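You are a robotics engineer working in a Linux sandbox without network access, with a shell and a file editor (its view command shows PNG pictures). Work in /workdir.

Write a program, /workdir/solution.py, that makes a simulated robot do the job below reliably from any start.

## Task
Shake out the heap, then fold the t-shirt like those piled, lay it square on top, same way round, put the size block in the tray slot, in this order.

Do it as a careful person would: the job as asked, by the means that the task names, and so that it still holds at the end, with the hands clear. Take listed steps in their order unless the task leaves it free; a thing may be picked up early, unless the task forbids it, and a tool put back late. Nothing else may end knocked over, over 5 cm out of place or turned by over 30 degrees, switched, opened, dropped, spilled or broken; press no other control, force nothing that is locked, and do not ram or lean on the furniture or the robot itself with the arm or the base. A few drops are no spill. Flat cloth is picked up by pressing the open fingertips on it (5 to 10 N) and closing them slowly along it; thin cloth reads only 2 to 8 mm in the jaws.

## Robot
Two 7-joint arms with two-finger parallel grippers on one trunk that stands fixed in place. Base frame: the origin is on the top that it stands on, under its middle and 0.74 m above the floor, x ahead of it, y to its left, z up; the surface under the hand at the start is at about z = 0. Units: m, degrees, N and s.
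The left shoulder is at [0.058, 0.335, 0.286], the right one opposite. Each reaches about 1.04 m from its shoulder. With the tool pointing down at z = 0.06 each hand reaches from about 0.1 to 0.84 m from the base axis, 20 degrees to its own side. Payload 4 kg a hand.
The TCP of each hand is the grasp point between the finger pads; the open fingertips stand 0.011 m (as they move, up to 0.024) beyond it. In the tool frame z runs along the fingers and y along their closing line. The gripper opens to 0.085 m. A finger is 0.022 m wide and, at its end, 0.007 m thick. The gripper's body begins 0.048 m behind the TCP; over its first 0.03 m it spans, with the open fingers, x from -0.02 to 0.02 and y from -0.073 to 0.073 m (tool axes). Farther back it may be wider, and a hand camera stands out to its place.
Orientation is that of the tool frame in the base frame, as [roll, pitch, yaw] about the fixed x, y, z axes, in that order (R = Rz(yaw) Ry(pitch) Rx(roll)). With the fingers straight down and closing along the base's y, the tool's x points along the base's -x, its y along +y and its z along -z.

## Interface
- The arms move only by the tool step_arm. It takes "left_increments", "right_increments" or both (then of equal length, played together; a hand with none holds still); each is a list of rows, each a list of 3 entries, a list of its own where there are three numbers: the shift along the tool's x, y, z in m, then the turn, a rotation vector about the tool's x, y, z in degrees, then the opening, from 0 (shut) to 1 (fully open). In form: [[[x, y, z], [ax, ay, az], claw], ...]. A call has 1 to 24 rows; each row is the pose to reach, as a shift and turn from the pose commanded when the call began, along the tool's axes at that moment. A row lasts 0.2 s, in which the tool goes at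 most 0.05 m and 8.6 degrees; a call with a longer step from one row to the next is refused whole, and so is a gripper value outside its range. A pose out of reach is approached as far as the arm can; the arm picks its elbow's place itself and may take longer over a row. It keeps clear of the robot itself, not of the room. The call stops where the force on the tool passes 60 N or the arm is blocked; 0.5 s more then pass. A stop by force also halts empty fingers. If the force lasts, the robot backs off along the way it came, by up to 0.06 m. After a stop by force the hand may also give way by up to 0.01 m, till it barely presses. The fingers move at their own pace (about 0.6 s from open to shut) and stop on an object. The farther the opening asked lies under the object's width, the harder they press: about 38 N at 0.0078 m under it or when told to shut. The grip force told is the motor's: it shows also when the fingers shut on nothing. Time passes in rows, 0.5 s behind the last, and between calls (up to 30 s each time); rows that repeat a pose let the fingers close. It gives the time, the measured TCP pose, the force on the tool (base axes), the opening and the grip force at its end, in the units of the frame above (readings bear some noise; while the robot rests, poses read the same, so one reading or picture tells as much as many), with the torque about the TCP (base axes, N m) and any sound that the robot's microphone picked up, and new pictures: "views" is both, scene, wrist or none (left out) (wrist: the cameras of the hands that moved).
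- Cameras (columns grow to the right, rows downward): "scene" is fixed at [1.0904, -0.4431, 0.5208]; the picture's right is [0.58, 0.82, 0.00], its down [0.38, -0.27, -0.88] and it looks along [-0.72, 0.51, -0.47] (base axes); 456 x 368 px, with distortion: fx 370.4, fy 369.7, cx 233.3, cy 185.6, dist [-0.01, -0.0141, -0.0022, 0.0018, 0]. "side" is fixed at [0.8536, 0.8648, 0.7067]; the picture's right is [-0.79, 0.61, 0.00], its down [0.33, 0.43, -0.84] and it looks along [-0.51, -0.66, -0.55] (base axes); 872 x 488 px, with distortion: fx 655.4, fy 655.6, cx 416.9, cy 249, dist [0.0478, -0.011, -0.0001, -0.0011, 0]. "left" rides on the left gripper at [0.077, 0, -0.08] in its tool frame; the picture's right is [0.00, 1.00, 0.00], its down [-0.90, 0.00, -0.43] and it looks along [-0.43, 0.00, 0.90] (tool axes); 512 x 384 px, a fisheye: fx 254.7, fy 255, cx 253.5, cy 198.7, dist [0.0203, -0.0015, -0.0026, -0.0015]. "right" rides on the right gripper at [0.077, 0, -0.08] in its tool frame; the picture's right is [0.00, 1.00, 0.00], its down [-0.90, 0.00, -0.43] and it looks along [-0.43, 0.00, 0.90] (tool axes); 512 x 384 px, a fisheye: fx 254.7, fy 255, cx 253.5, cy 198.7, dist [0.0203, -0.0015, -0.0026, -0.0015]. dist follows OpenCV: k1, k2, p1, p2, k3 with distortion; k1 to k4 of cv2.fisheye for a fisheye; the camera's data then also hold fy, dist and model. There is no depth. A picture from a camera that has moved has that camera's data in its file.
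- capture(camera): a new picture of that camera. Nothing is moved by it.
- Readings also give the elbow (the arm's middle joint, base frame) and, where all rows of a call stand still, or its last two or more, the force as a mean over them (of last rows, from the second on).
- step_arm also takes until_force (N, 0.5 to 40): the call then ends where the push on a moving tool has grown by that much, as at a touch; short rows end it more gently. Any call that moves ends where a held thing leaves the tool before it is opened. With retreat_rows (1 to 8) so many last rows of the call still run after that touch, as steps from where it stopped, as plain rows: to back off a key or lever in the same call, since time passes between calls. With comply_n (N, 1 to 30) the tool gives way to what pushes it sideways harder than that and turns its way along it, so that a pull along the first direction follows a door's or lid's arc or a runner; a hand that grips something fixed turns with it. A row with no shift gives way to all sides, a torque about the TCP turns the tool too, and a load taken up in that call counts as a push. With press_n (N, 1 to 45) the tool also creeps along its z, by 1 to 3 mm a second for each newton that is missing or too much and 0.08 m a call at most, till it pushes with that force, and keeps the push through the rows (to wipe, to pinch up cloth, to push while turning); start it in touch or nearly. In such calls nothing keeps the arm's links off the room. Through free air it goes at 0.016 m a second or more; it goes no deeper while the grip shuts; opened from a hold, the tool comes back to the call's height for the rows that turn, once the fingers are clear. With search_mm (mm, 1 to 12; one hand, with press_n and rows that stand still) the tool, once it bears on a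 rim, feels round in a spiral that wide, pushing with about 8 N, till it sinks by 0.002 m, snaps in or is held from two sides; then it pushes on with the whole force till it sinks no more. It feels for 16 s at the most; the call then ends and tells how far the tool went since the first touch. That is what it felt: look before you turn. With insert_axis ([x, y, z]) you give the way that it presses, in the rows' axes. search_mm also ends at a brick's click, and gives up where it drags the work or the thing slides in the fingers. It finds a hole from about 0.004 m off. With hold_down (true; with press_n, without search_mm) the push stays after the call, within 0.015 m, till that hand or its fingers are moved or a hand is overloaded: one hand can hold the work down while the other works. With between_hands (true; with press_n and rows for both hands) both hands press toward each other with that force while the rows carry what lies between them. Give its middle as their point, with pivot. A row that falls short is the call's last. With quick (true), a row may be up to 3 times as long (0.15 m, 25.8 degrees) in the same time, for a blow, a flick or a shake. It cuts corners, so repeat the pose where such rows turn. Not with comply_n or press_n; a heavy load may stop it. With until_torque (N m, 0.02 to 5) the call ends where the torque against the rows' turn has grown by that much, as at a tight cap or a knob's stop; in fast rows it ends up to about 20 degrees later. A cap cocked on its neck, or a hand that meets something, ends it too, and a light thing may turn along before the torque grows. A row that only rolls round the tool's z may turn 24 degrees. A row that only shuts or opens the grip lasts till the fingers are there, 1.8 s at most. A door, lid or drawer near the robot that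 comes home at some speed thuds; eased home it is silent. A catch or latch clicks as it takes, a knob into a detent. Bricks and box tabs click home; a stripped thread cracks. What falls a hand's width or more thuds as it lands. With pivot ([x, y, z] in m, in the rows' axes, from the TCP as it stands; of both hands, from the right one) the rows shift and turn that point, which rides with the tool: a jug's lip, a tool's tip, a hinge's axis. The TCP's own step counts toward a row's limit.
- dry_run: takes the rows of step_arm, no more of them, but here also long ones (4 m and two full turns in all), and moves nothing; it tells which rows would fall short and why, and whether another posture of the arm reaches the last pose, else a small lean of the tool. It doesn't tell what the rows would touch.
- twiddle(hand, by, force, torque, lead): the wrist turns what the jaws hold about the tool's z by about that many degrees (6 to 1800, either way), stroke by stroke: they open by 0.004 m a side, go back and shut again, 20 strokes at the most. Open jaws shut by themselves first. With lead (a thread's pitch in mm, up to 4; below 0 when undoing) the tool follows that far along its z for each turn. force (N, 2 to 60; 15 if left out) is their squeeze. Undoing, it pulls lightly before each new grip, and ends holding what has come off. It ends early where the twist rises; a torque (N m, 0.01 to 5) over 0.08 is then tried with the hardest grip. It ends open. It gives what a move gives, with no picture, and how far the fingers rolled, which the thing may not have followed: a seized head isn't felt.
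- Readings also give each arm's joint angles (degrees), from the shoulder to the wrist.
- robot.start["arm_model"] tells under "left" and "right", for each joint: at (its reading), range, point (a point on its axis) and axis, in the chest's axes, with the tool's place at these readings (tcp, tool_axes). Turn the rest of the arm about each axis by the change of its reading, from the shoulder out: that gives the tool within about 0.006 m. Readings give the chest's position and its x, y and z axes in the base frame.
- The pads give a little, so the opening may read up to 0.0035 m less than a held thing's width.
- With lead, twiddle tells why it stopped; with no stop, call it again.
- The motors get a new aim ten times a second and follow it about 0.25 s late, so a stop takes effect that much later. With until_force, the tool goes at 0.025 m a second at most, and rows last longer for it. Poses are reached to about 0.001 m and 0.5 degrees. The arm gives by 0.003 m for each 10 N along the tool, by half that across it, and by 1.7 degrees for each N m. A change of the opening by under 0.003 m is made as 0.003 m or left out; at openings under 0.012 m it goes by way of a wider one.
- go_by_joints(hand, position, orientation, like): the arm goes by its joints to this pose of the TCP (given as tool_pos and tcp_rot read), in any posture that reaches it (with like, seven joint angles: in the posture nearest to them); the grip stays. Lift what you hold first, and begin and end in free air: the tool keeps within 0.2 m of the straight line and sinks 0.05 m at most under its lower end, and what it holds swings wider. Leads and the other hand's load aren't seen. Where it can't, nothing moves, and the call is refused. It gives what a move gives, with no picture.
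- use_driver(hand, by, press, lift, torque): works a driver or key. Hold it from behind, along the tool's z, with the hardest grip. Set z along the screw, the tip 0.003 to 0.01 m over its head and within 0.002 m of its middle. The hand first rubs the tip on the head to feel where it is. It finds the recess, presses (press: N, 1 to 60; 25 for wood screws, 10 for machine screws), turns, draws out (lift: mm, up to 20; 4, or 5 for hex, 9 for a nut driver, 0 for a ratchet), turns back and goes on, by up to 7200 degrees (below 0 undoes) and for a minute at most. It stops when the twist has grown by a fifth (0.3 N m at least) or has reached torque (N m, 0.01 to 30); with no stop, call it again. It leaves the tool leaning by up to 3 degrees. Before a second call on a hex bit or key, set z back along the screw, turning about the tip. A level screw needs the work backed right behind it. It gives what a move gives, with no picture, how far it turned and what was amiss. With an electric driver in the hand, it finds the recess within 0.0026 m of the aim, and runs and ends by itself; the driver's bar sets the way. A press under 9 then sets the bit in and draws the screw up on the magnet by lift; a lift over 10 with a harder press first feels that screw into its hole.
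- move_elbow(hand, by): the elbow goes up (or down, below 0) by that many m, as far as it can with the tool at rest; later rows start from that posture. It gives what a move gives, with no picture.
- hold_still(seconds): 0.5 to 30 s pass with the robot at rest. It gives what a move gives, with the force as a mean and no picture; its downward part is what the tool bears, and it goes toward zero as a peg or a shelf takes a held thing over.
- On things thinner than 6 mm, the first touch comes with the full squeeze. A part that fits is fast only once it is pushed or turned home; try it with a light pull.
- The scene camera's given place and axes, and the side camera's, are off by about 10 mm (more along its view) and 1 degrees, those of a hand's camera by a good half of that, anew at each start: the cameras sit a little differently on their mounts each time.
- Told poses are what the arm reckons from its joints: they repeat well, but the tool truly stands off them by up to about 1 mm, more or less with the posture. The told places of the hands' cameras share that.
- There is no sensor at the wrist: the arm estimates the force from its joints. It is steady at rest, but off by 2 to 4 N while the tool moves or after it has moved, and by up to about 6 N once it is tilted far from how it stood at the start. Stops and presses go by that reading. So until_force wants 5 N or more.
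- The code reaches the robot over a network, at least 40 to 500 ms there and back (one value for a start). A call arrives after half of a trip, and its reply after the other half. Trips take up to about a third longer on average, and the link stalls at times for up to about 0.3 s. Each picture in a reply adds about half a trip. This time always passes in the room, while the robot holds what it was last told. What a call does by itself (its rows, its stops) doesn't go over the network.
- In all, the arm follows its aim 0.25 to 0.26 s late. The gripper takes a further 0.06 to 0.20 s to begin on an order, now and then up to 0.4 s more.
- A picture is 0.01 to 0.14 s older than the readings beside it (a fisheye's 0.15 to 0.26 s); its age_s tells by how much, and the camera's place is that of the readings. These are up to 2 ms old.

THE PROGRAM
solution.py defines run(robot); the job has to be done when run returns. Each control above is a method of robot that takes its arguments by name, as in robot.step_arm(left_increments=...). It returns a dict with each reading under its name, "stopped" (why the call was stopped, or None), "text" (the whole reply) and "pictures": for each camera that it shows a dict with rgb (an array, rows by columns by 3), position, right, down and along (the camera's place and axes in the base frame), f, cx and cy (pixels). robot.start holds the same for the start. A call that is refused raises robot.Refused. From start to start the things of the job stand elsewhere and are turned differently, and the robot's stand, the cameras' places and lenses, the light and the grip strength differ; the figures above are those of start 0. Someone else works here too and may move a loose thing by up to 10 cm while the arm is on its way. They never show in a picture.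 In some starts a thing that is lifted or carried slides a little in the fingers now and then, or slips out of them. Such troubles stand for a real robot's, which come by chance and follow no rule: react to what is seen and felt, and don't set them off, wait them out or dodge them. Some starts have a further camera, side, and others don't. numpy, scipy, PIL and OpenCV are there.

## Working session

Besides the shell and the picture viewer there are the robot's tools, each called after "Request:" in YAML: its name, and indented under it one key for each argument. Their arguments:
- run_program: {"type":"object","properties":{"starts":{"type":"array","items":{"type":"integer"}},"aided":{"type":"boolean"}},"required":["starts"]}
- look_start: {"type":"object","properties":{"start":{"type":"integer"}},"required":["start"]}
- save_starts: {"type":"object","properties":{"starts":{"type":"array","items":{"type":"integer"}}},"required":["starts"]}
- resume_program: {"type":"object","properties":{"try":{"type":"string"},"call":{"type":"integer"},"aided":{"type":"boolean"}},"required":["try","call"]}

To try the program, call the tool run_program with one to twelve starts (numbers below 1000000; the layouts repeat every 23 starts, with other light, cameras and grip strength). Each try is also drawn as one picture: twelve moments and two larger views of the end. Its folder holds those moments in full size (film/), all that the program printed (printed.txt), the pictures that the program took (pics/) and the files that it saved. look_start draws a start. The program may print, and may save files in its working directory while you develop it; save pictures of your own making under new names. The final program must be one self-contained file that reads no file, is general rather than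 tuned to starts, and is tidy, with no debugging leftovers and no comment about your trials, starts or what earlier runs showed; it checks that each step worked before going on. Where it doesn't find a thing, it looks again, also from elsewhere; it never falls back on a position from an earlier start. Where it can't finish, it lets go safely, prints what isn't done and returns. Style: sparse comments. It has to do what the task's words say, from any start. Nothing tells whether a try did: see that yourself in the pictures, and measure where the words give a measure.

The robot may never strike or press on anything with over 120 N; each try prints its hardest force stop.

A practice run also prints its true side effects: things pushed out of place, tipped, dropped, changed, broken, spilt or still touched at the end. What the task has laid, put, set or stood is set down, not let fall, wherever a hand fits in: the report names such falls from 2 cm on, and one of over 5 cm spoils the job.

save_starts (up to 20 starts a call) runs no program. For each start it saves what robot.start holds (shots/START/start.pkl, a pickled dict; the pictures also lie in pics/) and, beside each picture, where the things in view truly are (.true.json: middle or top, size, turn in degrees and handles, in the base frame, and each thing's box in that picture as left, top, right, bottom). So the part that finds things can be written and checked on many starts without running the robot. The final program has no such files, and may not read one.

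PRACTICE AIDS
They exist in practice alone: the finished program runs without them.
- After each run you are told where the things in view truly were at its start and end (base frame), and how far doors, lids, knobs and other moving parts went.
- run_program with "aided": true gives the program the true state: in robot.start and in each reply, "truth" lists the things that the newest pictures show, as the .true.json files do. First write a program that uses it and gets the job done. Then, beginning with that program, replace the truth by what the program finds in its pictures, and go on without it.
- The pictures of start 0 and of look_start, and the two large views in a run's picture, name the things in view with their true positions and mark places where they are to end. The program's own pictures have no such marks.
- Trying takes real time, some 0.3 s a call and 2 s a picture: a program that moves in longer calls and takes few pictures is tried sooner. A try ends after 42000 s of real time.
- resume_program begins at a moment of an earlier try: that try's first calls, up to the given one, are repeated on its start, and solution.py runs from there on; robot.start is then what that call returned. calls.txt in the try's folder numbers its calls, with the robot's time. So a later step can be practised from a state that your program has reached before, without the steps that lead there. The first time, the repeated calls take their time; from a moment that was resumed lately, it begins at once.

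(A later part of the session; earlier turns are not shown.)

```bash
cd /workdir; cat src/a_base.py src/b_view.py
```

```text
"""Shake out a t-shirt, fold it, lay it on its pile and put the size block in the tray's slot."""
from collections import namedtuple

import cv2
import numpy as np
from scipy import ndimage
from scipy.optimize import least_squares
from scipy.spatial.transform import Rotation

HANDS = ("left", "right")
OTHER = {"left": "right", "right": "left"}
SIDE = {"left": 1, "right": -1}
SHOULDER = {"left": np.array([0.06, 0.33]), "right": np.array([0.06, -0.33])}
SHOULDER_Z, UPPER_ARM, FOREARM, HAND = 0.286, 0.4208, 0.3143, 0.3335
TIP = 0.024  # shut fingertips beyond the TCP
PATIENCE = 750  # seconds after which no new attempt at the shirt is begun

TRAY_HALF, TRAY_Z = np.array([0.1625, 0.125]), 0.014
SLOT_OFFSET, SLOT_Z = 0.134, 0.004
PILE_Z = 0.046
BLOCK = np.array([0.09, 0.034, 0.022])

# Half the shirt's outline, from the back of the neck: (towards the collar, to the side).
HALF_OUTLINE = np.array([
    (0.0, 0.0), (0.003, 0.03), (0.014, 0.051), (0.002, 0.065), (-0.029, 0.141), (-0.056, 0.2),
    (-0.096, 0.255), (-0.175, 0.197), (-0.165, 0.157), (-0.42, 0.155), (-0.42, 0.0)])
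LENGTH, HALF_WIDTH = 0.42, 0.155


class Trouble(Exception):
    """A step did not work."""


def require(condition, complaint):
    if not condition:
        raise Trouble(complaint)


# ---------------------------------------------------------------- plane geometry

def norm(v):
    return np.linalg.norm(v, axis=-1)


def unit(v):
    return np.asarray(v, float) / (norm(v) + 1e-12)


def heading(v):
    return np.degrees(np.arctan2(v[1], v[0]))


def ray(angle):
    return np.array([np.cos(np.radians(angle)), np.sin(np.radians(angle))])


def nearest(angle, to, period=360.0):
    return angle + period * np.round((to - angle) / period)


class Frame(namedtuple("Frame", "origin angle")):
    """A place and a direction on the table."""

    def world(self, points):
        return self.origin + np.asarray(points, float) @ np.array([ray(self.angle), ray(self.angle + 90)])

    def local(self, points):
        return (points - self.origin) @ np.array([ray(self.angle), ray(self.angle + 90)]).T

    def moved(self, along=0.0, across=0.0, turn=0.0):
        return Frame(self.world((along, across)), self.angle + turn)


def box_around(points):
    """The smallest rectangle: its frame, along the long side, and its size."""
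    centre, size, angle = cv2.minAreaRect(np.float32(points * 1000))
    if size[0] < size[1]:
        size, angle = size[::-1], angle + 90
    return Frame(np.array(centre) / 1000, angle), np.array(size) / 1000


def box_distance(local, half, radius=0.0):
    d = np.abs(local) - half + radius
    return norm(np.maximum(d, 0)) + np.minimum(d.max(-1), 0) - radius


def resample(line, step):
    s = np.r_[0, np.cumsum(norm(np.diff(line, axis=0)))]
    t = np.linspace(0, s[-1], int(s[-1] / step) + 2)
    return np.stack([np.interp(t, s, c) for c in line.T], -1)


class Grid:
    """A square map around a place on the table."""

    def __init__(self, centre, half, step):
        self.corner, self.step = np.asarray(centre) - half, step
        t = np.arange(0, 2 * half, step)
        self.xy = self.corner + np.stack(np.meshgrid(t, t, indexing="ij"), -1)

    def sample(self, image, points, outside=0.0):
        index = np.moveaxis((points - self.corner) / self.step, -1, 0)
        return ndimage.map_coordinates(image, index, order=1, cval=outside)

    def depth(self, mask):
        """Signed distance to the mask's edge, positive inside."""
        return (ndimage.distance_transform_edt(mask) - ndimage.distance_transform_edt(~mask)
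                - np.where(mask, 0.5, -0.5)) * self.step

    def opened(self, mask, radius):
        return cv2.morphologyEx(np.uint8(mask), cv2.MORPH_OPEN, self._disc(radius)) > 0

    def closed(self, mask, radius):
        return cv2.morphologyEx(np.uint8(mask), cv2.MORPH_CLOSE, self._disc(radius)) > 0

    def _disc(self, radius):
        return cv2.getStructuringElement(cv2.MORPH_ELLIPSE, (2 * max(1, round(radius / self.step)) + 1,) * 2)

    def blobs(self, mask, least):
        """Connected parts of at least this area, the largest first."""
        _, labels, stats, _ = cv2.connectedComponentsWithStats(np.uint8(mask), connectivity=4)
        areas = stats[1:, cv2.CC_STAT_AREA] * self.step ** 2
        return [labels == i + 1 for i in np.argsort(-areas) if areas[i] >= least]

    def hull(self, mask):
        out = np.zeros(mask.shape, np.uint8)
        return cv2.fillConvexPoly(out, cv2.convexHull(cv2.findNonZero(np.uint8(mask))), 1) > 0


# ---------------------------------------------------------------- pictures

class View:
    """A hand camera's picture, with its colours taken relative to the table's."""

    def __init__(self, picture, mount=np.zeros(6)):
        self.picture, self.mount = picture, mount
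        rgb = cv2.GaussianBlur(picture["rgb"].astype(np.float32), (0, 0), 0.7) + 3
        level = np.log(rgb[..., 1])
        rough = cv2.blur(np.abs(level - cv2.GaussianBlur(level, (0, 0), 3)), (7, 7))
        red, green, blue = np.moveaxis(rgb, -1, 0)
        plain = (rough < 0.02) & (green > 70) & (green > 0.73 * red) & (blue > 0.5 * red) & (blue < 0.96 * green)
        self.rgb = rgb / (np.median(rgb[plain], axis=0) if plain.sum() > 500 else np.float32([200, 185, 145]))
        self.rough = rough

    def pose(self, mount=None):
        mount = self.mount if mount is None else mount
        axes = np.array([self.picture[k] for k in ("right", "down", "along")]).T
        return self.picture["position"] + axes @ mount[:3], axes @ Rotation.from_rotvec(mount[3:]).as_matrix()

    def _bend(self, t):
        k = self.picture["dist"]
        return 1 + k[0] * t ** 2 + k[1] * t ** 4 + k[2] * t ** 6 + k[3] * t ** 8

    def pixels(self, xy, z):
        p = self.picture
        position, axes = self.pose()
        v = (np.concatenate([xy, np.full(xy.shape[:-1] + (1,), z)], -1) - position) @ axes
        r = norm(v[..., :2]) + 1e-9
        t = np.arctan2(r, v[..., 2])
        uv = v[..., :2] * (t * self._bend(t) / r)[..., None] * (p["f"], p["fy"]) + (p["cx"], p["cy"])
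        rows, columns = self.rgb.shape[:2]
        return uv, (t < 1.05) & (uv > 2).all(-1) & (uv < (columns - 3, rows - 3)).all(-1)

    def places(self, uv, z, mount=None):
        p = self.picture
        d = (uv - (p["cx"], p["cy"])) / (p["f"], p["fy"])
        t = r = norm(d) + 1e-9
        for _ in range(4):
            t = r / self._bend(t)
        position, axes = self.pose(mount)
        rays = np.c_[d * (np.sin(t) / r)[:, None], np.cos(t)] @ axes.T
        return position[:2] + rays[:, :2] * ((z - position[2]) / rays[:, 2:])

    def plan(self, grid, z, image=None):
        """The picture as seen from above at height z; zero where it shows nothing."""
        uv, seen = self.pixels(grid.xy, z)
        out = cv2.remap(np.float32(self.rgb if image is None else image), np.float32(uv), None, cv2.INTER_LINEAR)
        out[~seen] = 0
        return out

    def colour(self, kind):
        red, green, blue = np.moveaxis(self.rgb, -1, 0)
        if kind == "cloth":
            return (blue < 0.6 * red) & (green < 0.85 * red) & (red > 0.2)
        if kind == "tray":
            return (blue > 1.3 * red) & (blue > green) & (green > 1.05 * red) & (blue > 0.13) & (red < 0.8)
        if kind == "label":
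            return (blue > 1.055 * green) & (blue > 0.8) & (red > 0.68 * blue)
        if kind == "shaded label":
            return (blue > 1.05 * green) & (blue > 0.6) & (red > 0.82 * blue)
        if kind == "floor":
            return (np.abs(np.log(blue / red)) < 0.35) & (green > 0.2) & (self.rough > 0.035)
        return (np.abs(np.log(blue / red)) < 0.12) & (np.abs(np.log(green / red)) < 0.07) & (green > 0.5) & (self.rough < 0.035)

    def mask(self, kind, grid, z):
        return self.plan(grid, z, self.colour(kind)) > 0.5
```

```bash
cd /workdir; cat src/c_find.py
```

```text
# ---------------------------------------------------------------- finding things

ROOM = Grid((0.45, 0.1), 1.0, 0.005)


def map_table(views):
    """How far each place of ROOM is inside the table's edge, and where the table is bare."""
    bare = np.zeros(ROOM.xy.shape[:2], bool)
    for view in views:
        for blob in ROOM.blobs(ROOM.opened(view.mask("table", ROOM, 0.0), 0.01), 0.03):
            bare |= blob
    tops = ROOM.blobs(bare, 0.2)
    if not tops:
        return None
    votes = sum(view.plan(ROOM, 0.0, 1.0 * view.colour("table") - view.colour("floor")) for view in views)
    votes, middle, grid = np.clip(votes, -1, 1) - 0.1, ROOM.xy[tops[0]].mean(0), Grid((0, 0), 1.0, 0.008)

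    def turned(angle):
        return ROOM.sample(votes, Frame(middle, angle).world(grid.xy), -0.1)

    def sharpness(image):
        return sum(np.sum(np.diff(image.sum(axis)) ** 2) for axis in (0, 1))

    angle = max(range(90), key=lambda angle: sharpness(turned(angle)))
    image, centre = turned(angle), len(grid.xy) // 2
    spans = np.array([(centre - 20, centre + 20)] * 2)
    for axis in (0, 1, 0, 1):
        total = np.cumsum(np.moveaxis(image, axis, 0)[:, slice(*spans[1 - axis])].sum(1))
        spans[axis] = total[:centre].argmin(), centre + total[centre:].argmax()
    low, high = (spans.T + 0.5 - centre) * grid.step
    inside = -box_distance(Frame(middle, angle).local(ROOM.xy) - (low + high) / 2, (high - low) / 2)
    return inside, bare & (inside > 0)


def rough_tray(views):
    """The tray's frame, and whether all of it shows."""
    blue, cloth = (np.any([view.mask(kind, ROOM, TRAY_Z) for view in views], axis=0) for kind in ("tray", "cloth"))
    blue = ROOM.opened(blue, 0.005)
    trays = [blob & blue for blob in ROOM.blobs(ROOM.closed(blue | cloth, 0.01), 0.02)]
    trays = [tray for tray in trays if tray.sum() * ROOM.step ** 2 > 0.008 and (ROOM.hull(tray) & cloth).sum() > 400]
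    if not trays:
        return None, False
    frame, size = box_around(ROOM.xy[max(trays, key=np.sum)])
    return frame, np.abs(size - 2 * TRAY_HALF).max() < 0.03


def rim_pixels(view, tray, search):
    """Pixels on the tray's outline, looked for this far to each side of where it should be."""
    steps = np.linspace(-search, search, 41)
    found = []
    for side in range(4):
        out, half = TRAY_HALF[side % 2], TRAY_HALF[1 - side % 2] - 0.025
        across = np.stack(np.meshgrid(out + steps, np.linspace(-half, half, 25)), -1)
        uv, seen = view.pixels(tray.moved(turn=90 * side).world(across), TRAY_Z)
        red, blue = (cv2.remap(np.float32(image), np.float32(uv), None, cv2.INTER_LINEAR)
                     for image in (view.rgb[..., 0], view.colour("tray")))
        table = cv2.remap(np.float32(view.rgb[..., 2] > 0.45), np.float32(uv), None, cv2.INTER_LINEAR)
        rise = ndimage.gaussian_filter1d(red, 1.5, order=1)
        for i, k in enumerate(rise.argmax(1)):
            if seen[i].all() and 3 < k < 37 and blue[i, :k].max() > 0.9 and blue[i, k + 3:].max() < 0.5 and table[i, k + 3] > 0.9:
                weights = np.maximum(rise[i] - 0.6 * rise[i, k], 0)
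                found.append(weights @ uv[i] / weights.sum())
    return np.reshape(found, (-1, 2))


def fit_tray(views, tray, tray_slack=0.05, mount_slack=0.2):
    """The tray's place from its outline; with slack in the camera's mount, the views get that corrected too."""
    mount = views[0].mount
    slack = np.r_[np.array([1, 1, 300]) * tray_slack, 0.001, 0.001, np.repeat([0.003, 0.0055], 3) * mount_slack]
    for search in (0.018 + 0.022 * mount_slack, 0.014, 0.008):
        rims = [(view, rim_pixels(view, tray, search)) for view in views]
        on_sides = np.concatenate([np.abs(tray.local(view.places(uv, TRAY_Z))) > TRAY_HALF - 0.024 for view, uv in rims])
        if on_sides.sum(0).min() < 4:
            return None

        def misses(x):
            change = x * slack
            gaps = [np.minimum(*(box_distance(tray.moved(*change[:3]).local(view.places(uv, z, mount + change[5:])), TRAY_HALF + change[3:5])
                                 for z in (0.002, TRAY_Z))) for view, uv in rims]
            return np.r_[np.concatenate(gaps) / 0.001, x]

        fit = least_squares(misses, np.zeros(11), loss="soft_l1", x_scale="jac")
        tray = tray.moved(*(fit.x * slack)[:3])
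        for view in views:
            view.mount = mount + (fit.x * slack)[5:]
    return tray if np.median(np.abs(fit.fun[:-11])) < 1.5 else None


def collar_strength(view, neck, z):
    """How much darker than its surroundings the seam of a front neckline is, below this neck."""
    grid = Grid(neck.origin, 0.14, 0.001)
    level = np.log(view.plan(grid, z)[..., 0] + 0.02)
    line = cv2.GaussianBlur(level, (0, 0), 4) - cv2.GaussianBlur(level, (0, 0), 1.5)
    t = np.radians(np.linspace(-55, 55, 40))
    return max(np.percentile(grid.sample(line, neck.world(np.c_[bottom + 0.06 * (1 - np.cos(t)), side + 0.06 * np.sin(t)])), 30)
               for bottom in np.arange(-0.075, -0.038, 0.001) for side in np.arange(-0.012, 0.013, 0.002))


def stack_mask(view, tray, z):
    """A map around the tray, and on it the cloth that lies on the tray."""
    grid = Grid(tray.origin, 0.3, 0.0015)
    on_tray = box_distance(tray.local(grid.xy), TRAY_HALF) < 0
    blobs = grid.blobs(grid.opened(view.mask("cloth", grid, z), 0.003), 0.02)
    return grid, next((blob for blob in blobs if (blob & on_tray).sum() * grid.step ** 2 > 0.02), None)


def find_pile(view, tray):
    """The pile's middle, pointing to its collar, and its size."""
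    grid, mask = stack_mask(view, tray, PILE_Z - 0.004)
    if mask is None:
        return None
    pile, size = box_around(grid.xy[mask])
    ends = [pile, pile.moved(turn=180)]
    return max(ends, key=lambda end: collar_strength(view, end.moved(size[0] / 2 - 0.012), PILE_Z)), size


def find_block(view, around, reach, floor=0.0):
    """The block's frame if it lies at about this height, and the height that its label's size gives."""
    grid, z = Grid(around, reach, max(0.0007, reach / 300)), floor + BLOCK[2]
    for kind in ("label", "shaded label"):
        for blob in grid.blobs(grid.opened(grid.closed(view.mask(kind, grid, z), 0.005), 0.003), 0.0018):
            frame, size = box_around(grid.xy[blob])
            if (np.abs(size - BLOCK[:2]).max() < 0.009 and blob.sum() * grid.step ** 2 > 0.75 * size.prod()
                    and min(norm(frame.origin - foot) for foot in SHOULDER.values()) > 0.09):
                return frame, floor + (view.pose()[0][2] - z) * (1 - (BLOCK[0] + 0.001) / size[0])
    return None, None


def block_end(view, hand, z):
    """How far the end of the held block's label stands out from the fingers, on the camera's side."""
    along, across = np.arange(0.012, 0.09, 0.0005), np.linspace(-0.013, 0.013, 14)
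    uv, seen = view.pixels(hand.world(np.stack(np.meshgrid(-along, across), -1)), z)
    rgb = cv2.remap(np.float32(view.rgb), np.float32(uv), None, cv2.INTER_LINEAR)
    white = (rgb[..., 2] > 1.02 * rgb[..., 1]) & (rgb[..., 0] > 0.68 * rgb[..., 2]) & (rgb[..., 0] > 0.4) & seen
    rows = ndimage.binary_closing(np.pad(white.mean(0) > 0.25, 4, "edge"), np.ones(4))[4:-4]
    return along[rows.argmin()] if rows[0] and not rows.all() else None


def both_sides(half):
    return np.r_[half[::-1] * (1, -1), half]


TOP_EDGE = np.r_[resample(both_sides(HALF_OUTLINE[:6]), 0.01), resample(both_sides(HALF_OUTLINE[:4]), 0.005)]
NECK_EDGE = resample(both_sides(np.r_[HALF_OUTLINE[:4], [(-0.004, 0.08)]]), 0.004)
HEM_EDGE = resample(both_sides(np.r_[HALF_OUTLINE[:8:-1], [(-0.25, HALF_WIDTH)]]), 0.015)
CHEST = np.array([(x, y) for x in (-0.06, -0.1, -0.14) for y in (-0.06, 0, 0.06)])


class Cloth:
    """The shirt's silhouette."""

    def __init__(self, view, grid, mask):
        self.view, self.grid, self.mask = view, grid, mask
        self.points, self.inside = grid.xy[mask], grid.depth(mask)
        self.centre = self.points.mean(0)

    def depth(self, points):
        return self.grid.sample(self.inside, points, -1)

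    def farthest(self, xy):
        reach = norm(self.points - xy)
        return self.points[reach > reach.max() - 0.004].mean(0)

    def nearest(self, xy):
        return self.points[norm(self.points - xy).argmin()]

    def inwards(self, xy):
        """The direction from a tip into the cloth."""
        reach = norm(self.points - xy)
        return unit(self.points[reach < reach.min() + 0.045].mean(0) - xy)

    def fit(self, edge, guess=None):
        """The neck's frame that lays these points on the outline, and their mean miss."""
        def misses(origins, angle):
            turned = Frame(np.zeros(2), angle).world
            return np.concatenate([self.depth(origins + turned(edge)), np.minimum(self.depth(origins + turned(CHEST)), 0)], -1)

        def cost(values):
            return np.minimum(np.abs(values), 0.02).sum(-1) / len(edge)

        starts = [np.r_[guess.origin, guess.angle]] if guess else []
        if not guess:
            rim = self.grid.xy[self.mask & (self.inside < self.grid.step)][::2]
            for angle in range(0, 360, 4):
                costs = cost(misses(rim[:, None], angle))
                starts.append(np.r_[rim[costs.argmin()], angle, costs.min()])
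            starts = sorted(starts, key=lambda start: start[3])[:6]
        fits = [least_squares(lambda x: misses(x[:2], x[2]), start[:3], loss="cauchy", f_scale=0.003, x_scale=(1, 1, 300)) for start in starts]
        best = min(fits, key=lambda fit: cost(fit.fun))
        return Frame(best.x[:2], best.x[2]), cost(best.fun)


def find_cloth(view, table, tray, around, z=0.006):
    """The shirt where it lies on the table."""
    grid = Grid(around, 0.55, 0.002)
    inside = ROOM.sample(table, grid.xy, -1)
    cloth = view.mask("cloth", grid, z) & (box_distance(tray.local(grid.xy), TRAY_HALF) > 0)
    for blob in grid.blobs(grid.opened(cloth, 0.003), 0.008):
        if np.mean(inside[blob] > 0) > 0.7:
            return Cloth(view, grid, ndimage.binary_fill_holes(blob))
    return None
```

```bash
cd /workdir; cat src/d_arms.py src/e_cell.py
```

```text
# ---------------------------------------------------------------- the arms
# A hand's pose is (x, y, z of the shut fingertips, yaw, lean x, lean y, opening); the lean is
# the angle from straight down, in the direction that the fingers point. Pairs are (left, right).

# The hand as balls (x, y, z in the tool's axes from the fingertips, radius): fingers, knuckles,
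# palm, camera, the bar above the camera, wrist.
HAND_BALLS = np.array([
    (0, 0, -0.045, 0.028), (0, 0.04, -0.095, 0.026), (0, -0.04, -0.095, 0.026), (0, 0, -0.14, 0.044),
    (0.078, 0, -0.12, 0.024), (0.058, 0.03, -0.178, 0.022), (0.058, -0.03, -0.178, 0.022),
    (0, 0, -0.2, 0.046), (0, 0, -0.265, 0.048), (0, 0, -HAND, 0.058)])
RADII = np.r_[HAND_BALLS[:, 3], [0.05] * 3, [0.06] * 5]
# The robot's fixed parts as (frame, half size, height).
FIXED = [(Frame(np.array([-0.02, 0.0]), 0), np.array([0.078, 0.033]), 0.105),
         (Frame(np.array([-0.03, 0.0]), 0), np.array([0.04, 0.02]), 1.0),
         *((Frame(foot, 0), np.array([0.045, 0.045]), 0.33) for foot in SHOULDER.values())]
MARGIN = 0.012


def tool_axes(pose):
    flat = np.reshape(pose, (-1, pose.shape[-1]))
    tilt = Rotation.from_rotvec(np.c_[flat[:, 5], -flat[:, 4], 0 * flat[:, 0]], degrees=True)
    spin = Rotation.from_rotvec(flat[:, 3:4] * (0, 0, 1), degrees=True)
    return ((tilt * spin).as_matrix() * (-1, 1, -1)).reshape(pose.shape[:-1] + (3, 3))


def easy_yaw(hand, xy):
    """The yaw at which the last joint stands in the middle of its range."""
    return heading(np.moveaxis(xy - SHOULDER[hand], -1, 0)) - 180


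def arm_model(hand, pose):
    """The arm's balls with its elbow up, and by how much the pose lies beyond its joints' reach."""
    axes = tool_axes(pose)
    balls = pose[..., None, :3] + HAND_BALLS[:, :3] @ np.swapaxes(axes, -1, -2)
    shoulder, wrist = np.r_[SHOULDER[hand], SHOULDER_Z], balls[..., -1, :]
    span = norm(wrist - shoulder)[..., None]
    line = (wrist - shoulder) / span
    up = (0, 0, 1) - line * line[..., 2:]
    along = np.minimum((UPPER_ARM ** 2 - FOREARM ** 2 + span ** 2) / (2 * span), UPPER_ARM)
    elbow = shoulder + along * line + np.sqrt(UPPER_ARM ** 2 - along ** 2) * up / norm(up)[..., None]
    links = [wrist + t * (elbow - wrist) for t in (0.25, 0.5, 0.75, 1)] + [elbow + t * (shoulder - elbow) for t in (0.25, 0.5, 0.75, 1)]
    bend = np.sum((wrist - elbow) * axes[..., 2], -1) / FOREARM
    beyond = np.stack([span[..., 0] - 0.715, 0.265 - span[..., 0], 0.17 - norm(wrist[..., :2] - SHOULDER[hand]),
                       (-0.3 - bend) / 4], -1)
    return np.concatenate([balls, np.stack(links, -2)], -2), np.maximum(beyond, 0)


def strains(pair, boxes):
    """All that is wrong with a pair of poses, in metres."""
    (left, far_left), (right, far_right) = (arm_model(hand, pair[..., i, :]) for i, hand in enumerate(HANDS))
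    squares = np.sum(left ** 2, -1)[..., None] + np.sum(right ** 2, -1)[..., None, :] - 2 * left @ np.swapaxes(right, -1, -2)
    overlap = RADII[:, None] + RADII + MARGIN - np.sqrt(np.maximum(squares, 0))
    hands = np.concatenate([arm[..., :len(HAND_BALLS), :] for arm in (left, right)], -2)
    gaps = [hands[..., 2]] + [norm(np.maximum(np.stack([box_distance(frame.local(hands[..., :2]), half), hands[..., 2] - top], -1), 0))
                              for frame, half, top in boxes]
    touch = np.tile(HAND_BALLS[:, 3], 2) + 0.006 - np.min(gaps, axis=0)
    return np.concatenate([far_left, far_right, norm(np.maximum(overlap, 0)), np.maximum(touch, 0)], -1)


def relax(pairs, boxes, moving=(1, 1), level=0.0):
    """Lean the hands from these poses just as far as reach and clearance ask; also gives what that costs.

    Where level is 1 the fingers' closing line is kept level.
    """
    wish, pairs = pairs[..., 4:6].copy(), pairs.copy()
    closing = np.stack([-np.sin(np.radians(pairs[..., 3])), np.cos(np.radians(pairs[..., 3]))], -1)
    level = np.asarray(level, float)[..., None]

    def misses(p):
        lean = p[..., 4:6] - wish
        return np.concatenate([lean.reshape(lean.shape[:-2] + (4,)) / 15, np.sum(lean * closing, -1) * level,
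                               strains(p, boxes) / 0.002], -1)

    nudges = np.zeros((5,) + (1,) * (pairs.ndim - 2) + pairs.shape[-2:])
    for k in range(4):
        nudges[k + 1, ..., k // 2, 4 + k % 2] = 0.2 * moving[k // 2]
    best, least = pairs.copy(), np.full(pairs.shape[:-2], np.inf)
    for limit in (15, 15, 15, 10, 8, 5, 3, 2, 1, 0.5, 0):
        r = misses(pairs + nudges)
        cost = np.sum(r[0] ** 2, -1)
        best, least = np.where((cost < least)[..., None, None], pairs, best), np.minimum(cost, least)
        if least.max() < 1e-9:
            break
        slope = np.moveaxis((r[1:] - r[0]) / 0.2, 0, -2)
        change = -np.linalg.solve(slope @ np.swapaxes(slope, -1, -2) + 0.002 * np.eye(4), slope @ r[0][..., None])[..., 0]
        change *= np.minimum(1, limit / (norm(change)[..., None] + 1e-9))
        pairs[..., 4:6] += change.reshape(wish.shape)
    return best, least


def at(xy=(None, None), z=None, yaw=None, claw=None, lean=(None, None)):
    """A waypoint. What is left out stays as it is; the lean is then the least that will do."""
    return np.array([*xy, z, yaw, *lean, claw], float)


class Arms:
    def __init__(self, robot):
        self.robot, self.state = robot, robot.start
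        self.claw = {hand: min(1.0, self.width(hand) / 0.085) * (self.width(hand) > 0.02) for hand in HANDS}
        self.boxes = list(FIXED)

    def width(self, hand):
        return self.state[hand + "_gripper_width"]

    def holds(self, hand):
        return self.claw[hand] == 0 and self.width(hand) > 0.001

    def axes(self, hand):
        return Rotation.from_euler("xyz", self.state[hand + "_tcp_rot"], degrees=True).as_matrix()

    def pose(self, hand):
        axes = self.axes(hand)
        tip = self.state[hand + "_tool_pos"] + TIP * axes[:, 2]
        lean = unit(axes[:2, 2]) * np.degrees(np.arccos(np.clip(-axes[2, 2], -1, 1)))
        yaw = heading(Rotation.from_rotvec([lean[1], -lean[0], 0], degrees=True).inv().apply(-axes[:, 0]))
        wrist = tip[:2] - HAND * axes[:2, 2]
        yaw = nearest(yaw, easy_yaw(hand, wrist) - SIDE[hand] * self.state[hand + "_joint angles"][6])
        return np.r_[tip, yaw, lean, self.claw[hand]]

    def pair(self):
        return np.array([self.pose(hand) for hand in HANDS])

    def play(self, rows, hands, **options):
        for first in range(0, len(rows), 24):
            paths, call = {hand: rows[first:first + 24, HANDS.index(hand)] for hand in hands}, {}
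            for hand, path in paths.items():
                axes = self.axes(hand)
                goals = tool_axes(path)
                shifts = (path[:, :3] - TIP * goals[..., 2] - self.state[hand + "_tool_pos"]) @ axes
                turns = Rotation.from_matrix(axes.T @ goals).as_rotvec(degrees=True)
                call[hand + "_increments"] = [[s.tolist(), t.tolist(), float(np.clip(c, 0, 1))] for s, t, c in zip(shifts, turns, path[:, 6])]
            try:
                self.state = self.robot.step_arm(**call, **options)
            except self.robot.Refused:
                return False
            self.claw.update({hand: path[-1, 6] for hand, path in paths.items()})
            if self.state["stopped"]:
                return False
        return True

    def route(self, ways, pace):
        """Rows through the waypoints; pace 1 is the most that a plain row may do."""
        moving = [hand in ways for hand in HANDS]
        corners = [self.pair()]
        for k in range(max(map(len, ways.values()))):
            goal = np.array([ways[hand][k] if k < len(ways.get(hand, ())) else at() for hand in HANDS])
            shifted = ~np.isnan(goal[:, :3]).all(1)
            goal[shifted, 4:6] = np.nan_to_num(goal[shifted, 4:6])
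            corners.append(np.where(np.isnan(goal), corners[-1], goal))
            if shifted.any():
                corners[-1] = relax(corners[-1], self.boxes, shifted)[0]
        corners = np.array(corners)
        t = np.linspace(0, 1, 9)[:, None, None]
        legs = corners[:-1, None] + t * np.diff(corners, axis=0)[:, None]
        legs[:, 1:-1] = relax(legs[:, 1:-1], self.boxes, moving)[0]
        rows = []
        for leg in legs:
            step = np.diff(leg, axis=0)
            turn = 1.06 * norm(step[..., 3:6])
            effort = np.maximum((norm(step[..., :3]) + TIP * np.radians(norm(step[..., 4:6]))) / 0.048, turn / 8.3).max(1) / pace
            done = np.r_[0, np.cumsum(effort + 1e-6)]
            marks = np.linspace(0, done[-1], int(np.ceil(done[-1])) + 1)[1:]
            rows.append(np.stack([np.interp(marks, done, column) for column in leg.reshape(9, -1).T], -1))
        return np.concatenate(rows).reshape(-1, 2, 7)

    def move(self, pace=1.0, until_force=None, **ways):
        """Move the named hands through their waypoints together; says whether nothing stopped them."""
        ways = {hand: np.atleast_2d(way) for hand, way in ways.items()}
        options = {"until_force": until_force} if until_force else {"quick": True} if pace > 1 else {}
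        return self.play(self.route(ways, pace), list(ways), **options)

    def unwind(self, hand, xy, z):
        """Go there by the joints, into the posture with the elbow up and the camera outwards."""
        pair = self.pair()
        i = HANDS.index(hand)
        pair[i] = at(xy, z, -180, 1, (0, 0))
        pose = relax(pair, self.boxes, np.eye(2)[i])[0][i]
        axes, balls = tool_axes(pose), arm_model(hand, pose)[0]
        wrist, elbow = balls[len(HAND_BALLS) - 1], balls[len(HAND_BALLS) + 3]
        outwards = easy_yaw(hand, wrist[:2]) + 180
        slopes = [np.degrees(np.arctan2(link[:2] @ ray(outwards), link[2]))
                  for link in (elbow - np.r_[SHOULDER[hand], SHOULDER_Z], wrist - elbow, axes[:, 2])]
        like = [-SIDE[hand] * outwards, slopes[0], 0, slopes[1] - slopes[0], 0, (slopes[2] - slopes[1]) % 360, SIDE[hand] * outwards]
        try:
            self.state = self.robot.go_by_joints(hand=hand, position=(pose[:3] - TIP * axes[:, 2]).tolist(), like=np.array(like).tolist(),
                                                 orientation=Rotation.from_matrix(axes).as_euler("xyz", degrees=True).tolist())
        except self.robot.Refused:
            self.move(2, **{hand: pose})

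    def pinch(self, poses, opening, press):
        """Press the open fingertips on the cloth and close them along it."""
        ways = {}
        for hand, pose in poses.items():
            start = back_off(np.r_[pose[:6], opening], 0.002 + 0.011 * np.tan(np.radians(norm(pose[4:6]))))
            near = back_off(start, 0.035)
            ways[hand] = [at(near[:2], pose[2] + 0.11, near[3], opening, near[4:6]), near, start]
        self.move(2.3, **{hand: way[:2] for hand, way in ways.items()})
        self.move(**{hand: way[2] for hand, way in ways.items()})
        rows = np.tile(self.pair(), (9, 1, 1))
        rows[:, :, 6] = opening * np.array([1, 1, 1, 1, 0.75, 0.5, 0.25, 0, 0])[:, None]
        self.play(rows, list(poses), press_n=press)

    def choose(self, stages, closing=None, level=(1,), yaws=None):
        """The best poses at the first of some stages, and what they cost.

        A stage gives each hand that takes part its (x, y, z, turn since the first stage).
        closing gives the direction in which a hand's fingers had best close.
        """
        hands = list(stages[0])
        options = []
        for hand in HANDS:
            if hand not in hands:
                options.append([(self.pose(hand)[3], 0.0)])
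                continue
            ease = np.array([easy_yaw(hand, stage[hand][:2]) - stage[hand][3] for stage in stages])
            wanted = closing[hand] - 90 if closing else 0.0
            tried = np.arange(-540, 90, yaws or 22.5) + wanted % (yaws or 22.5)
            twist = np.abs(tried[:, None] - ease).max(1)
            cost = (twist / 100) ** 2 + np.maximum(twist - 150, 0) ** 2 / 50 + 10 * bool(closing) * np.sin(np.radians(tried - wanted)) ** 2
            options.append([(tried[k], cost[k]) for k in np.argsort(cost)[:9]])
        combos = np.array([(left, right) for left in options[0] for right in options[1]])
        pairs = np.tile(self.pair(), (len(combos), len(stages), 1, 1))
        for hand in hands:
            i = HANDS.index(hand)
            pairs[:, :, i, :4] = [stage[hand] for stage in stages]
            pairs[:, :, i, 3] += combos[:, i, :1]
            pairs[:, :, i, 4:6] = 0
        flat = np.r_[level, np.zeros(len(stages) - len(level))]
        pairs, cost = relax(pairs, self.boxes, [hand in hands for hand in HANDS], flat)
        cost = cost[:, 0] + cost[:, 1:].sum(1) * 0.3 + combos[..., 1].sum(1)
        return {hand: pairs[cost.argmin(), 0, HANDS.index(hand)] for hand in hands}, cost.min()


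def back_off(pose, distance):
    """The pose drawn back along the fingers."""
    return np.r_[pose[:3] - distance * tool_axes(pose)[:, 2], pose[3:]]


# ---------------------------------------------------------------- looking round

class Cell:
    """What is known about the table, and the looks that find it out."""

    def __init__(self, robot):
        self.robot, self.arms = robot, Arms(robot)
        self.mount = {hand: np.zeros(6) for hand in HANDS}
        self.table = self.bare = self.tray = self.pile = self.pile_size = self.block = None

    def snap(self, hand):
        return View(self.robot.capture(camera=hand)["pictures"][hand], self.mount[hand])

    def viewpoint(self, hand, xy, distance, turn=0.0):
        """The most upright pose that has this place in the clear middle of the hand's picture."""
        outwards = unit(xy - SHOULDER[hand])
        poses = np.array([[0, 0, 0, easy_yaw(hand, xy) + turn, *(lean * outwards), 1] for lean in range(-40, 50, 2)], float)
        poses[:, :3] = np.r_[xy, 0] - tool_axes(poses) @ (0.077 - 0.13 * distance, 0, distance - 0.104)
        cost = norm(poses[:, 4:6]) + 5000 * arm_model(hand, poses)[1].sum(1)
        return poses[cost.argmin()]

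    def rest(self, hand):
        """A pose that is out of the way."""
        return at((0.36, 0.68 if hand == "left" else -0.42), 0.36, -150 if hand == "left" else -190, 1)

    def clear_hands(self):
        self.arms.move(2, **{hand: [at(z=max(self.arms.pose(hand)[2], 0.18)), self.rest(hand)] for hand in HANDS})

    def look(self, hand, xy, distance, turn=0.0):
        """Look at a place; the other hand makes way unless it holds something."""
        ways = {hand: [self.viewpoint(hand, np.asarray(xy), distance, turn), at()]}
        if not self.arms.holds(OTHER[hand]):
            ways[OTHER[hand]] = [self.rest(OTHER[hand])]
        low = [h for h in ways if self.arms.pose(h)[2] < 0.13]
        for h in ways if low else ():
            ways[h].insert(0, at(z=0.15) if h in low else at())
        self.arms.move(2.3, **ways)
        return self.snap(hand)

    def survey(self):
        views = []
        for hand in HANDS:
            self.arms.unwind(hand, (0.5, 0.42 if hand == "left" else -0.3), 0.4)
        for x, yaw in ((0.5, -180), (0.33, -135), (0.58, -225)):
            self.arms.move(2.3, left=[at((x, 0.42), 0.4, -360 - yaw), at()], right=[at((x, -0.25), 0.4, yaw), at()])
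            views += [self.snap(hand) for hand in HANDS]
            table, (tray, _) = map_table(views), rough_tray(views)
            if len(views) > 2 and table and tray:
                break
        else:
            raise Trouble("the table with the tray was not found")
        views += self.calibrate(tray)
        views.append(self.look("left", self.tray.origin, 0.45))
        if fit_tray(views[-1:], self.tray, tray_slack=0.001, mount_slack=1):
            self.mount["left"] = views[-1].mount
        self.table, self.bare = map_table(views)
        self.block = next(filter(None, (find_block(view, self.tray.origin, 0.5)[0] for view in views[::-1])), None)
        self.look_at_pile()

    def calibrate(self, tray):
        """Look at the tray with the wrist turned three ways, to learn how the camera is mounted."""
        for distance in (0.46, 0.55, 0.42):
            views = [self.look("right", tray.origin, distance)]
            seen, whole = rough_tray(views)
            tray = seen or tray
            if whole:
                views += [self.look("right", tray.origin, 0.36, turn) for turn in (-85, 85)]
                self.tray = fit_tray(views, tray, mount_slack=1)
                if self.tray:
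                    self.mount["right"] = views[0].mount
                    return views
        raise Trouble("the tray could not be measured")

    def look_at_pile(self):
        for distance, turn in ((0.42, 0), (0.55, 40), (0.55, -40)):
            view = self.look("right", self.tray.origin, distance, turn)
            tray, whole = rough_tray([view])
            tray = fit_tray([view], tray) if whole else None
            found = tray and find_pile(view, tray)
            if found:
                self.pile, self.pile_size = found
                slot_is_ahead = tray.local(self.pile.origin)[0] < 0
                self.tray = tray.moved(turn=0 if slot_is_ahead else 180)
                return
            self.tray = rough_tray([view])[0] or self.tray
        raise Trouble("the pile was not found")

    def refresh_tray(self, view):
        tray = fit_tray([view], self.tray)
        self.tray = tray or self.tray
        return tray
```

```bash
cd /workdir; cat src/f_handling.py src/g_shirt.py
```

```text
# ---------------------------------------------------------------- handling cloth

class ClothHands:
    def __init__(self, cell):
        self.cell, self.arms = cell, cell.arms
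        corners = cell.tray.world(TRAY_HALF * [(1, 1), (1, -1), (-1, 1), (-1, -1)])
        self.lane = max(corners[:, 1].max() + 0.27, 0.0)  # the y along which the table is free

    def shut(self):
        return [hand for hand in HANDS if self.arms.claw[hand] == 0]

    def see(self, xy, z=0.006, distance=0.55):
        """The shirt, from above."""
        cell = self.cell
        places = [(0.42, 0.35), (0.42, 0.0), (0.42, 0.65)]
        for _ in range(5):
            view = cell.look("left", xy + 0.07 * distance * unit(xy - SHOULDER["left"]), distance)
            cloth = find_cloth(view, cell.table, cell.tray, xy, z)
            if cloth and norm(cloth.centre - xy) < 0.11:
                return cloth
            if not cloth and not places:
                break
            xy = cloth.centre if cloth else np.array(places.pop(0))
        raise Trouble("the shirt was not found")

    def find_room(self, cloth, outline, wish):
        """The frame near the wished one in which this outline has the table to itself."""
        cell = self.cell
        free = ROOM.closed(cell.bare | cloth.view.mask("table", ROOM, 0.0) | (cloth.depth(ROOM.xy) > -0.015), 0.01)
        free &= (cell.table > 0) & (box_distance(cell.tray.local(ROOM.xy), TRAY_HALF) > 0)
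        if cell.block:
            free &= box_distance(cell.block.local(ROOM.xy), BLOCK[:2] / 2) > 0.01
        room, outline = ROOM.depth(free), resample(outline, 0.02)

        def cost(frame):
            tight = max(0.03 - ROOM.sample(room, frame.world(outline), -1).min(), 0)
            return 15 * tight + norm((frame.origin - wish.origin) * (2, 1)) + abs(frame.angle - wish.angle) / 200

        return min((Frame(wish.origin + (x, y), wish.angle + turn) for x in np.arange(-0.05, 0.08, 0.01)
                    for y in np.arange(-0.045, 0.35, 0.015) for turn in (-10, 0, 10)), key=cost)

    def move(self, pace=1.0, **ways):
        arrived = self.arms.move(pace, **ways)
        require(all(map(self.arms.holds, self.shut())), "the shirt slipped from the fingers")
        require(arrived, f"an arm was stopped ({self.arms.state['stopped']})")

    def take(self, grips, stops=(), z=0.004, opening=0.5, press=7, yaws=None):
        """Pinch the cloth at these frames, closing along their x, with the wrists turned to suit the stops to come."""
        for hand in set(HANDS) - set(grips) - set(self.shut()):
            if norm(self.arms.pose(hand)[:2] - grips[OTHER[hand]].origin) < 0.45:
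                self.move(2.3, **{hand: self.cell.rest(hand)})
        stages = [{hand: np.r_[grip.origin, z, 0] for hand, grip in grips.items()}]
        for frame, height in stops:
            line = grips["left"].origin - grips["right"].origin
            turn = nearest(frame.angle + 90 - heading(line), 0)
            stages.append({hand: np.r_[frame.world((0, SIDE[hand] * norm(line) / 2)), height, turn] for hand in HANDS})
        poses, _ = self.arms.choose(stages, {hand: grip.angle for hand, grip in grips.items()}, yaws=yaws)
        self.arms.pinch(poses, opening, press)
        require(all(map(self.arms.holds, self.shut())), "the pinch caught no cloth")

    def release(self, hands, onwards=(0.0, 0.0), opening=0.4):
        """Open, brush on a little so that the pinched cloth falls flat, and rise."""
        ways = {}
        for hand in hands:
            pose = self.arms.pose(hand)
            brushed = np.r_[pose[:2] + onwards, pose[2] + 0.003, pose[3:6], opening]
            clear = back_off(brushed, 0.045)
            ways[hand] = [at(claw=opening), at(), brushed, clear, at(z=max(clear[2], 0.135), lean=pose[4:6])]
        self.arms.move(**ways)

    def put_down(self):
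        """Let go; a shirt that hangs from a hand is first lowered onto the free part of the table."""
        keeper = next((hand for hand in HANDS if self.arms.holds(hand) and self.arms.pose(hand)[2] > 0.08), None)
        self.release([hand for hand in HANDS if hand != keeper])
        if keeper:
            self.arms.move(2, **{keeper: [at(z=0.45), at((0.33, self.lane), 0.45)], OTHER[keeper]: self.cell.rest(OTHER[keeper])})
            self.arms.move(**{keeper: at((0.5, self.lane + 0.05), 0.05)})
            self.release([keeper], opening=0.7)

    def span(self):
        """The frame midway between the hands, with the left one on its left, and half their distance."""
        left, right = self.arms.pair()[:, :2]
        return Frame((left + right) / 2, heading(left - right) - 90), norm(left - right) / 2

    def carry(self, stops, half, pace=1.0, roll=0.0):
        """Take both hands through these (frame, height), half to each side of the frame, the fingers rolled inwards."""
        start = self.span()[0].angle
        self.move(pace, **{hand: [at(frame.world((0, SIDE[hand] * half)), z, self.arms.pose(hand)[3] + nearest(frame.angle - start, 0),
                                     lean=roll * ray(frame.angle - SIDE[hand] * 90)) for frame, z in stops]
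                           for hand in HANDS})


# ---------------------------------------------------------------- shaking the shirt out

class Spreading(ClothHands):
    """From a heap to the shirt lying flat on its back."""

    HOLD = np.array([-0.043, 0.13])  # where a shoulder is pinched, from the neck

    def grab(self, cloth):
        """Take the shirt by its middle with the left hand."""
        for _ in range(3):
            if len(cloth.points) * cloth.grid.step ** 2 > 0.05:
                break
            pose = self.arms.choose([{"left": np.r_[cloth.centre, 0.076, 0]}])[0]["left"]
            self.move(2.3, left=at(pose[:2], 0.17, pose[3], 0.8, pose[4:6]))
            self.arms.move(left=[np.r_[pose[:6], 0.8], at(claw=0), at()])
            if self.arms.holds("left"):
                return
            before, cloth = cloth.centre, self.see(cloth.centre, 0.04)
            if norm(cloth.centre - before) < 0.015:
                break
        middle = cloth.points[cloth.depth(cloth.points).argmax()]
        self.take({"left": Frame(middle, easy_yaw("left", middle) + 90)}, z=0.006)

    def trail(self, hand, length):
        """Let the shirt hang from this hand and draw it out on the table; the other hand takes its far tip."""
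        other, side = OTHER[hand], SIDE[hand]
        end = self.lane + side * 0.25
        self.move(2.3, **{hand: [at(z=0.22), at((0.4, end - side * length), length + 0.026)], other: [at(z=0.3), self.cell.rest(other)]})
        around = np.array([0.41, end - side * 0.7 * length])
        self.move(**{hand: [at((0.4, end - side * (length - 0.08)), length - 0.024), at((0.4, end), 0.046)],
                     other: [at(), self.cell.viewpoint(other, around - (0, side * 0.1), 0.45)]})
        cloth = find_cloth(self.cell.snap(other), self.cell.table, self.cell.tray, around)
        require(cloth, "the trailed shirt was not seen")
        self.take_tip(other, cloth, cloth.farthest(self.arms.pose(hand)[:2]))

    def take_tip(self, hand, cloth, tip):
        inwards = cloth.inwards(tip)
        self.take({hand: Frame(tip + 0.018 * inwards, heading(inwards) + 90)})

    def shake_and_lay(self, first, last, length, half):
        """Lift the shirt in both hands, shake it and draw it onto the table from the first frame to the last."""
        z, middle = length + 0.03, Frame(np.array([0.42, self.lane + 0.02]), last.angle)
        way = np.sign(first.local(last.origin)[0])
        up, down = (middle.moved(0.07), z + 0.05), (middle.moved(-0.04), z - 0.03)
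        self.carry([(self.span()[0], 0.12), (middle, z)], half, 1.8)
        self.carry([up, up, down, down, up, up, (first, z), (first, z)], half, 2.3)
        self.carry([(first.moved(way * 0.05), z - 0.05), (last, 0.018)], half)
        self.release(HANDS, way * 0.015 * ray(last.angle))

    def open_up(self):
        """With one end in the right hand, find the opposite corner and lay the shirt out between the two."""
        self.trail("right", 0.45)
        first = Frame(np.array([0.22, self.lane]), 0.0)
        self.shake_and_lay(first, first.moved(0.4), 0.32, self.span()[1] + 0.007)
        return self.see(first.world((0.27, -0.03)))

    def is_face_up(self, neck):
        view = self.cell.look("left", neck.world((-0.03, 0)), 0.26)
        return collar_strength(view, neck, 0.004) > 0.008

    def lay_flat(self, cloth, neck, left_side):
        """Take the shirt by its shoulders, shake it and lay it on its back, the collar towards the robot."""
        down, out = self.HOLD
        grips = {hand: neck.moved(down, SIDE[hand] * left_side * out, SIDE[hand] * left_side * 22) for hand in HANDS}
        goal = self.find_room(cloth, (both_sides(HALF_OUTLINE) + (LENGTH / 2, 0)) * (-1, 0.9), Frame(np.array([0.44, 0.05]), 18))
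        first, last, length = goal.moved(LENGTH / 2 + 0.04), goal.moved(-LENGTH / 2 - down), LENGTH + down
        self.take(grips, [(first, length), (last, 0.02)])
        self.shake_and_lay(first, last, length, out + 0.006)
        return self.see(goal.origin), goal.moved(-LENGTH / 2, 0, 180)

    def run(self, cloth):
        """Gives the flat shirt and its neck."""
        for _ in range(4):
            neck, miss = cloth.fit(TOP_EDGE)
            if miss > 0.0035:
                self.grab(cloth)
                self.trail("left", 0.33)
                self.release(["left"], opening=0.7)
                cloth = self.open_up()
                continue
            left_side = -1 if self.is_face_up(neck) else 1
            if abs(nearest(neck.angle + 90 * (1 - left_side), 0)) > 75:
                self.take_tip("right", cloth, cloth.nearest(neck.world(HALF_OUTLINE[6] * (1, -left_side))))
                cloth = self.open_up()
                continue
            cloth, neck = self.lay_flat(cloth, neck, left_side)
            neck, miss = cloth.fit(np.r_[NECK_EDGE, HEM_EDGE], neck)
            if miss < 0.005 and self.is_face_up(neck):
                return cloth, neck
        raise Trouble("the shirt could not be laid flat")


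# ---------------------------------------------------------------- folding and stacking

class Folding(ClothHands):
    """From the flat shirt to a folded one on the pile."""

    WIDTH, FOLDED = 0.177, 0.212  # between the side creases; from the neck to the halving crease
    IN_PADS = 0.017  # so much of a pinched crease is between the fingers
    INSET, ROLL = 0.027, 22  # how far inside its edges the strip is pinched; the hands' roll that keeps it taut

    def zigzag(self, goal, floor):
        """The stops that lay a shirt, hung by one side crease, down one way and back over itself."""
        turn = 0.16 - 1.5 * self.WIDTH - self.IN_PADS
        return [(goal.moved(turn + 0.23), floor + 0.37), (goal.moved(turn), floor + 0.16), (goal.moved(self.WIDTH / 2 - 0.015), floor + 0.02)]

    def fold_sides(self, cloth, neck):
        """Lift the shirt along one side's crease, so that this side hangs behind the front.

        Laid down one way and then back, the front comes to lie over both sides. Gives the strip's neck.
        """
        half, hem = self.WIDTH / 2, cloth.fit(HEM_EDGE, neck)[0]
        neck = cloth.fit(NECK_EDGE, neck)[0]
        grips = {"right": neck.moved(-0.025, half, 90), "left": hem.moved(0.018 - LENGTH, half, 90)}
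        outline = both_sides(np.array([(0.11, 0), (0.11, 0.22), (-0.12, 0.22), (-0.12, 0)]))
        goal = self.find_room(cloth, outline, Frame(np.array([0.46, 0.0]), -60))
        stops = self.zigzag(goal, 0.0)
        self.take(grips, stops)
        start, reach = self.span()
        reach += 0.003
        self.carry([(start, 0.12), stops[0]], reach, 1.5)
        self.carry([(stops[0][0], stops[0][1] + dz) for dz in (0.05, 0.05, -0.01, -0.01, 0.05, 0.05, 0, 0, 0, 0, 0)], reach, 2)
        self.carry(stops[1:], reach, 0.65)
        self.release(HANDS, 0.02 * ray(goal.angle), 0.3)
        return goal.moved(0, -reach - 0.024, -90)

    def take_strip(self, neck, stops):
        """Pinch all layers of the strip at both ends of the crease that halves it."""
        for opening in (0.65, 0.8, 0.8):
            strip = self.see(neck.world((-LENGTH / 2, 0)), 0.008, 0.48)
            box, size = box_around(strip.points)
            neck, miss = strip.fit(NECK_EDGE[np.abs(NECK_EDGE[:, 1]) < 0.066], neck)
            require(np.abs(size - (LENGTH + 0.018, self.WIDTH + 0.006)).max() < 0.025 and miss < 0.004
                    and abs(box.local(neck.origin)[1]) < 0.02, "the sides were not folded neatly")
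            crease = Frame(neck.origin, nearest(box.angle, neck.angle, 180) + 180).moved(self.FOLDED)
            local = crease.local(strip.points)
            across = local[np.abs(local[:, 0]) < 0.015, 1]
            grips = {"left": crease.moved(0, across.max() - self.INSET), "right": crease.moved(0, across.min() + self.INSET)}
            self.take(grips, stops, 0.006, opening, 9, yaws=180)
            if min(map(self.arms.width, HANDS)) > 0.0052:
                return
            self.release(HANDS)
        raise Trouble("the pinch did not catch all layers")

    def stack(self, neck):
        """Lift the strip across its middle, which folds it in half, and draw it onto the pile."""
        self.cell.look_at_pile()
        last, length = self.cell.pile.moved(-0.082, 0, 180), self.FOLDED - self.IN_PADS + 0.014
        first, z = last.moved(-length - 0.02), PILE_Z + length + 0.02
        self.take_strip(neck, [(first, z), (last, PILE_Z + 0.025)])
        start, half = self.span()
        self.carry([(start, 0.1), (start, z)], half + 0.002, 0.8, self.ROLL)
        self.carry([(first, z)] * 3, half + 0.002, 1.0, self.ROLL)
        self.carry([(first.moved(0.02), z - 0.025), (last, PILE_Z + 0.025)], half + 0.002, 0.6, self.ROLL)
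        self.release(HANDS, 0.02 * ray(last.angle), 0.35)

    def is_neat(self):
        """Whether the shirt covers the pile squarely, with its collar on top and in the middle."""
        cell = self.cell
        on_tray = (*cell.tray.local(cell.pile.origin), cell.pile.angle - cell.tray.angle)
        view = cell.look("right", cell.pile.origin, 0.42)
        cell.refresh_tray(view)
        cell.pile = cell.tray.moved(*on_tray)
        grid, mask = stack_mask(view, cell.tray, PILE_Z + 0.012)
        require(mask is not None, "the pile was not seen")
        local = cell.pile.local(grid.xy[mask])
        low, high = local.min(0), local.max(0)
        overhang = np.array([-low, high]) - cell.pile_size / 2
        fill = mask.sum() * grid.step ** 2 / (high - low).prod()
        neck = cell.pile.moved(high[0] - 0.014, (low[1] + high[1]) / 2)
        collar = max(collar_strength(view, neck.moved(0, side), PILE_Z + 0.02) for side in (-0.005, 0.005))
        return overhang.max() < 0.016 and overhang.sum(0).max() < 0.025 and fill > 0.865 and collar > 0.007

    def take_off(self):
        """Bring the shirt from the pile back to the table."""
        self.take({"right": self.cell.pile.moved(-0.03)}, z=PILE_Z + 0.012, opening=0.65)
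        self.move(right=at(z=0.15))
        self.put_down()

    def fetch(self):
        """The shirt on the table; if it is not there, it has been left on the pile."""
        place = np.array([0.4, self.lane + 0.25])
        try:
            return self.see(place, 0.04)
        except Trouble:
            self.cell.look_at_pile()
            self.take_off()
            return self.see(place, 0.04)
```

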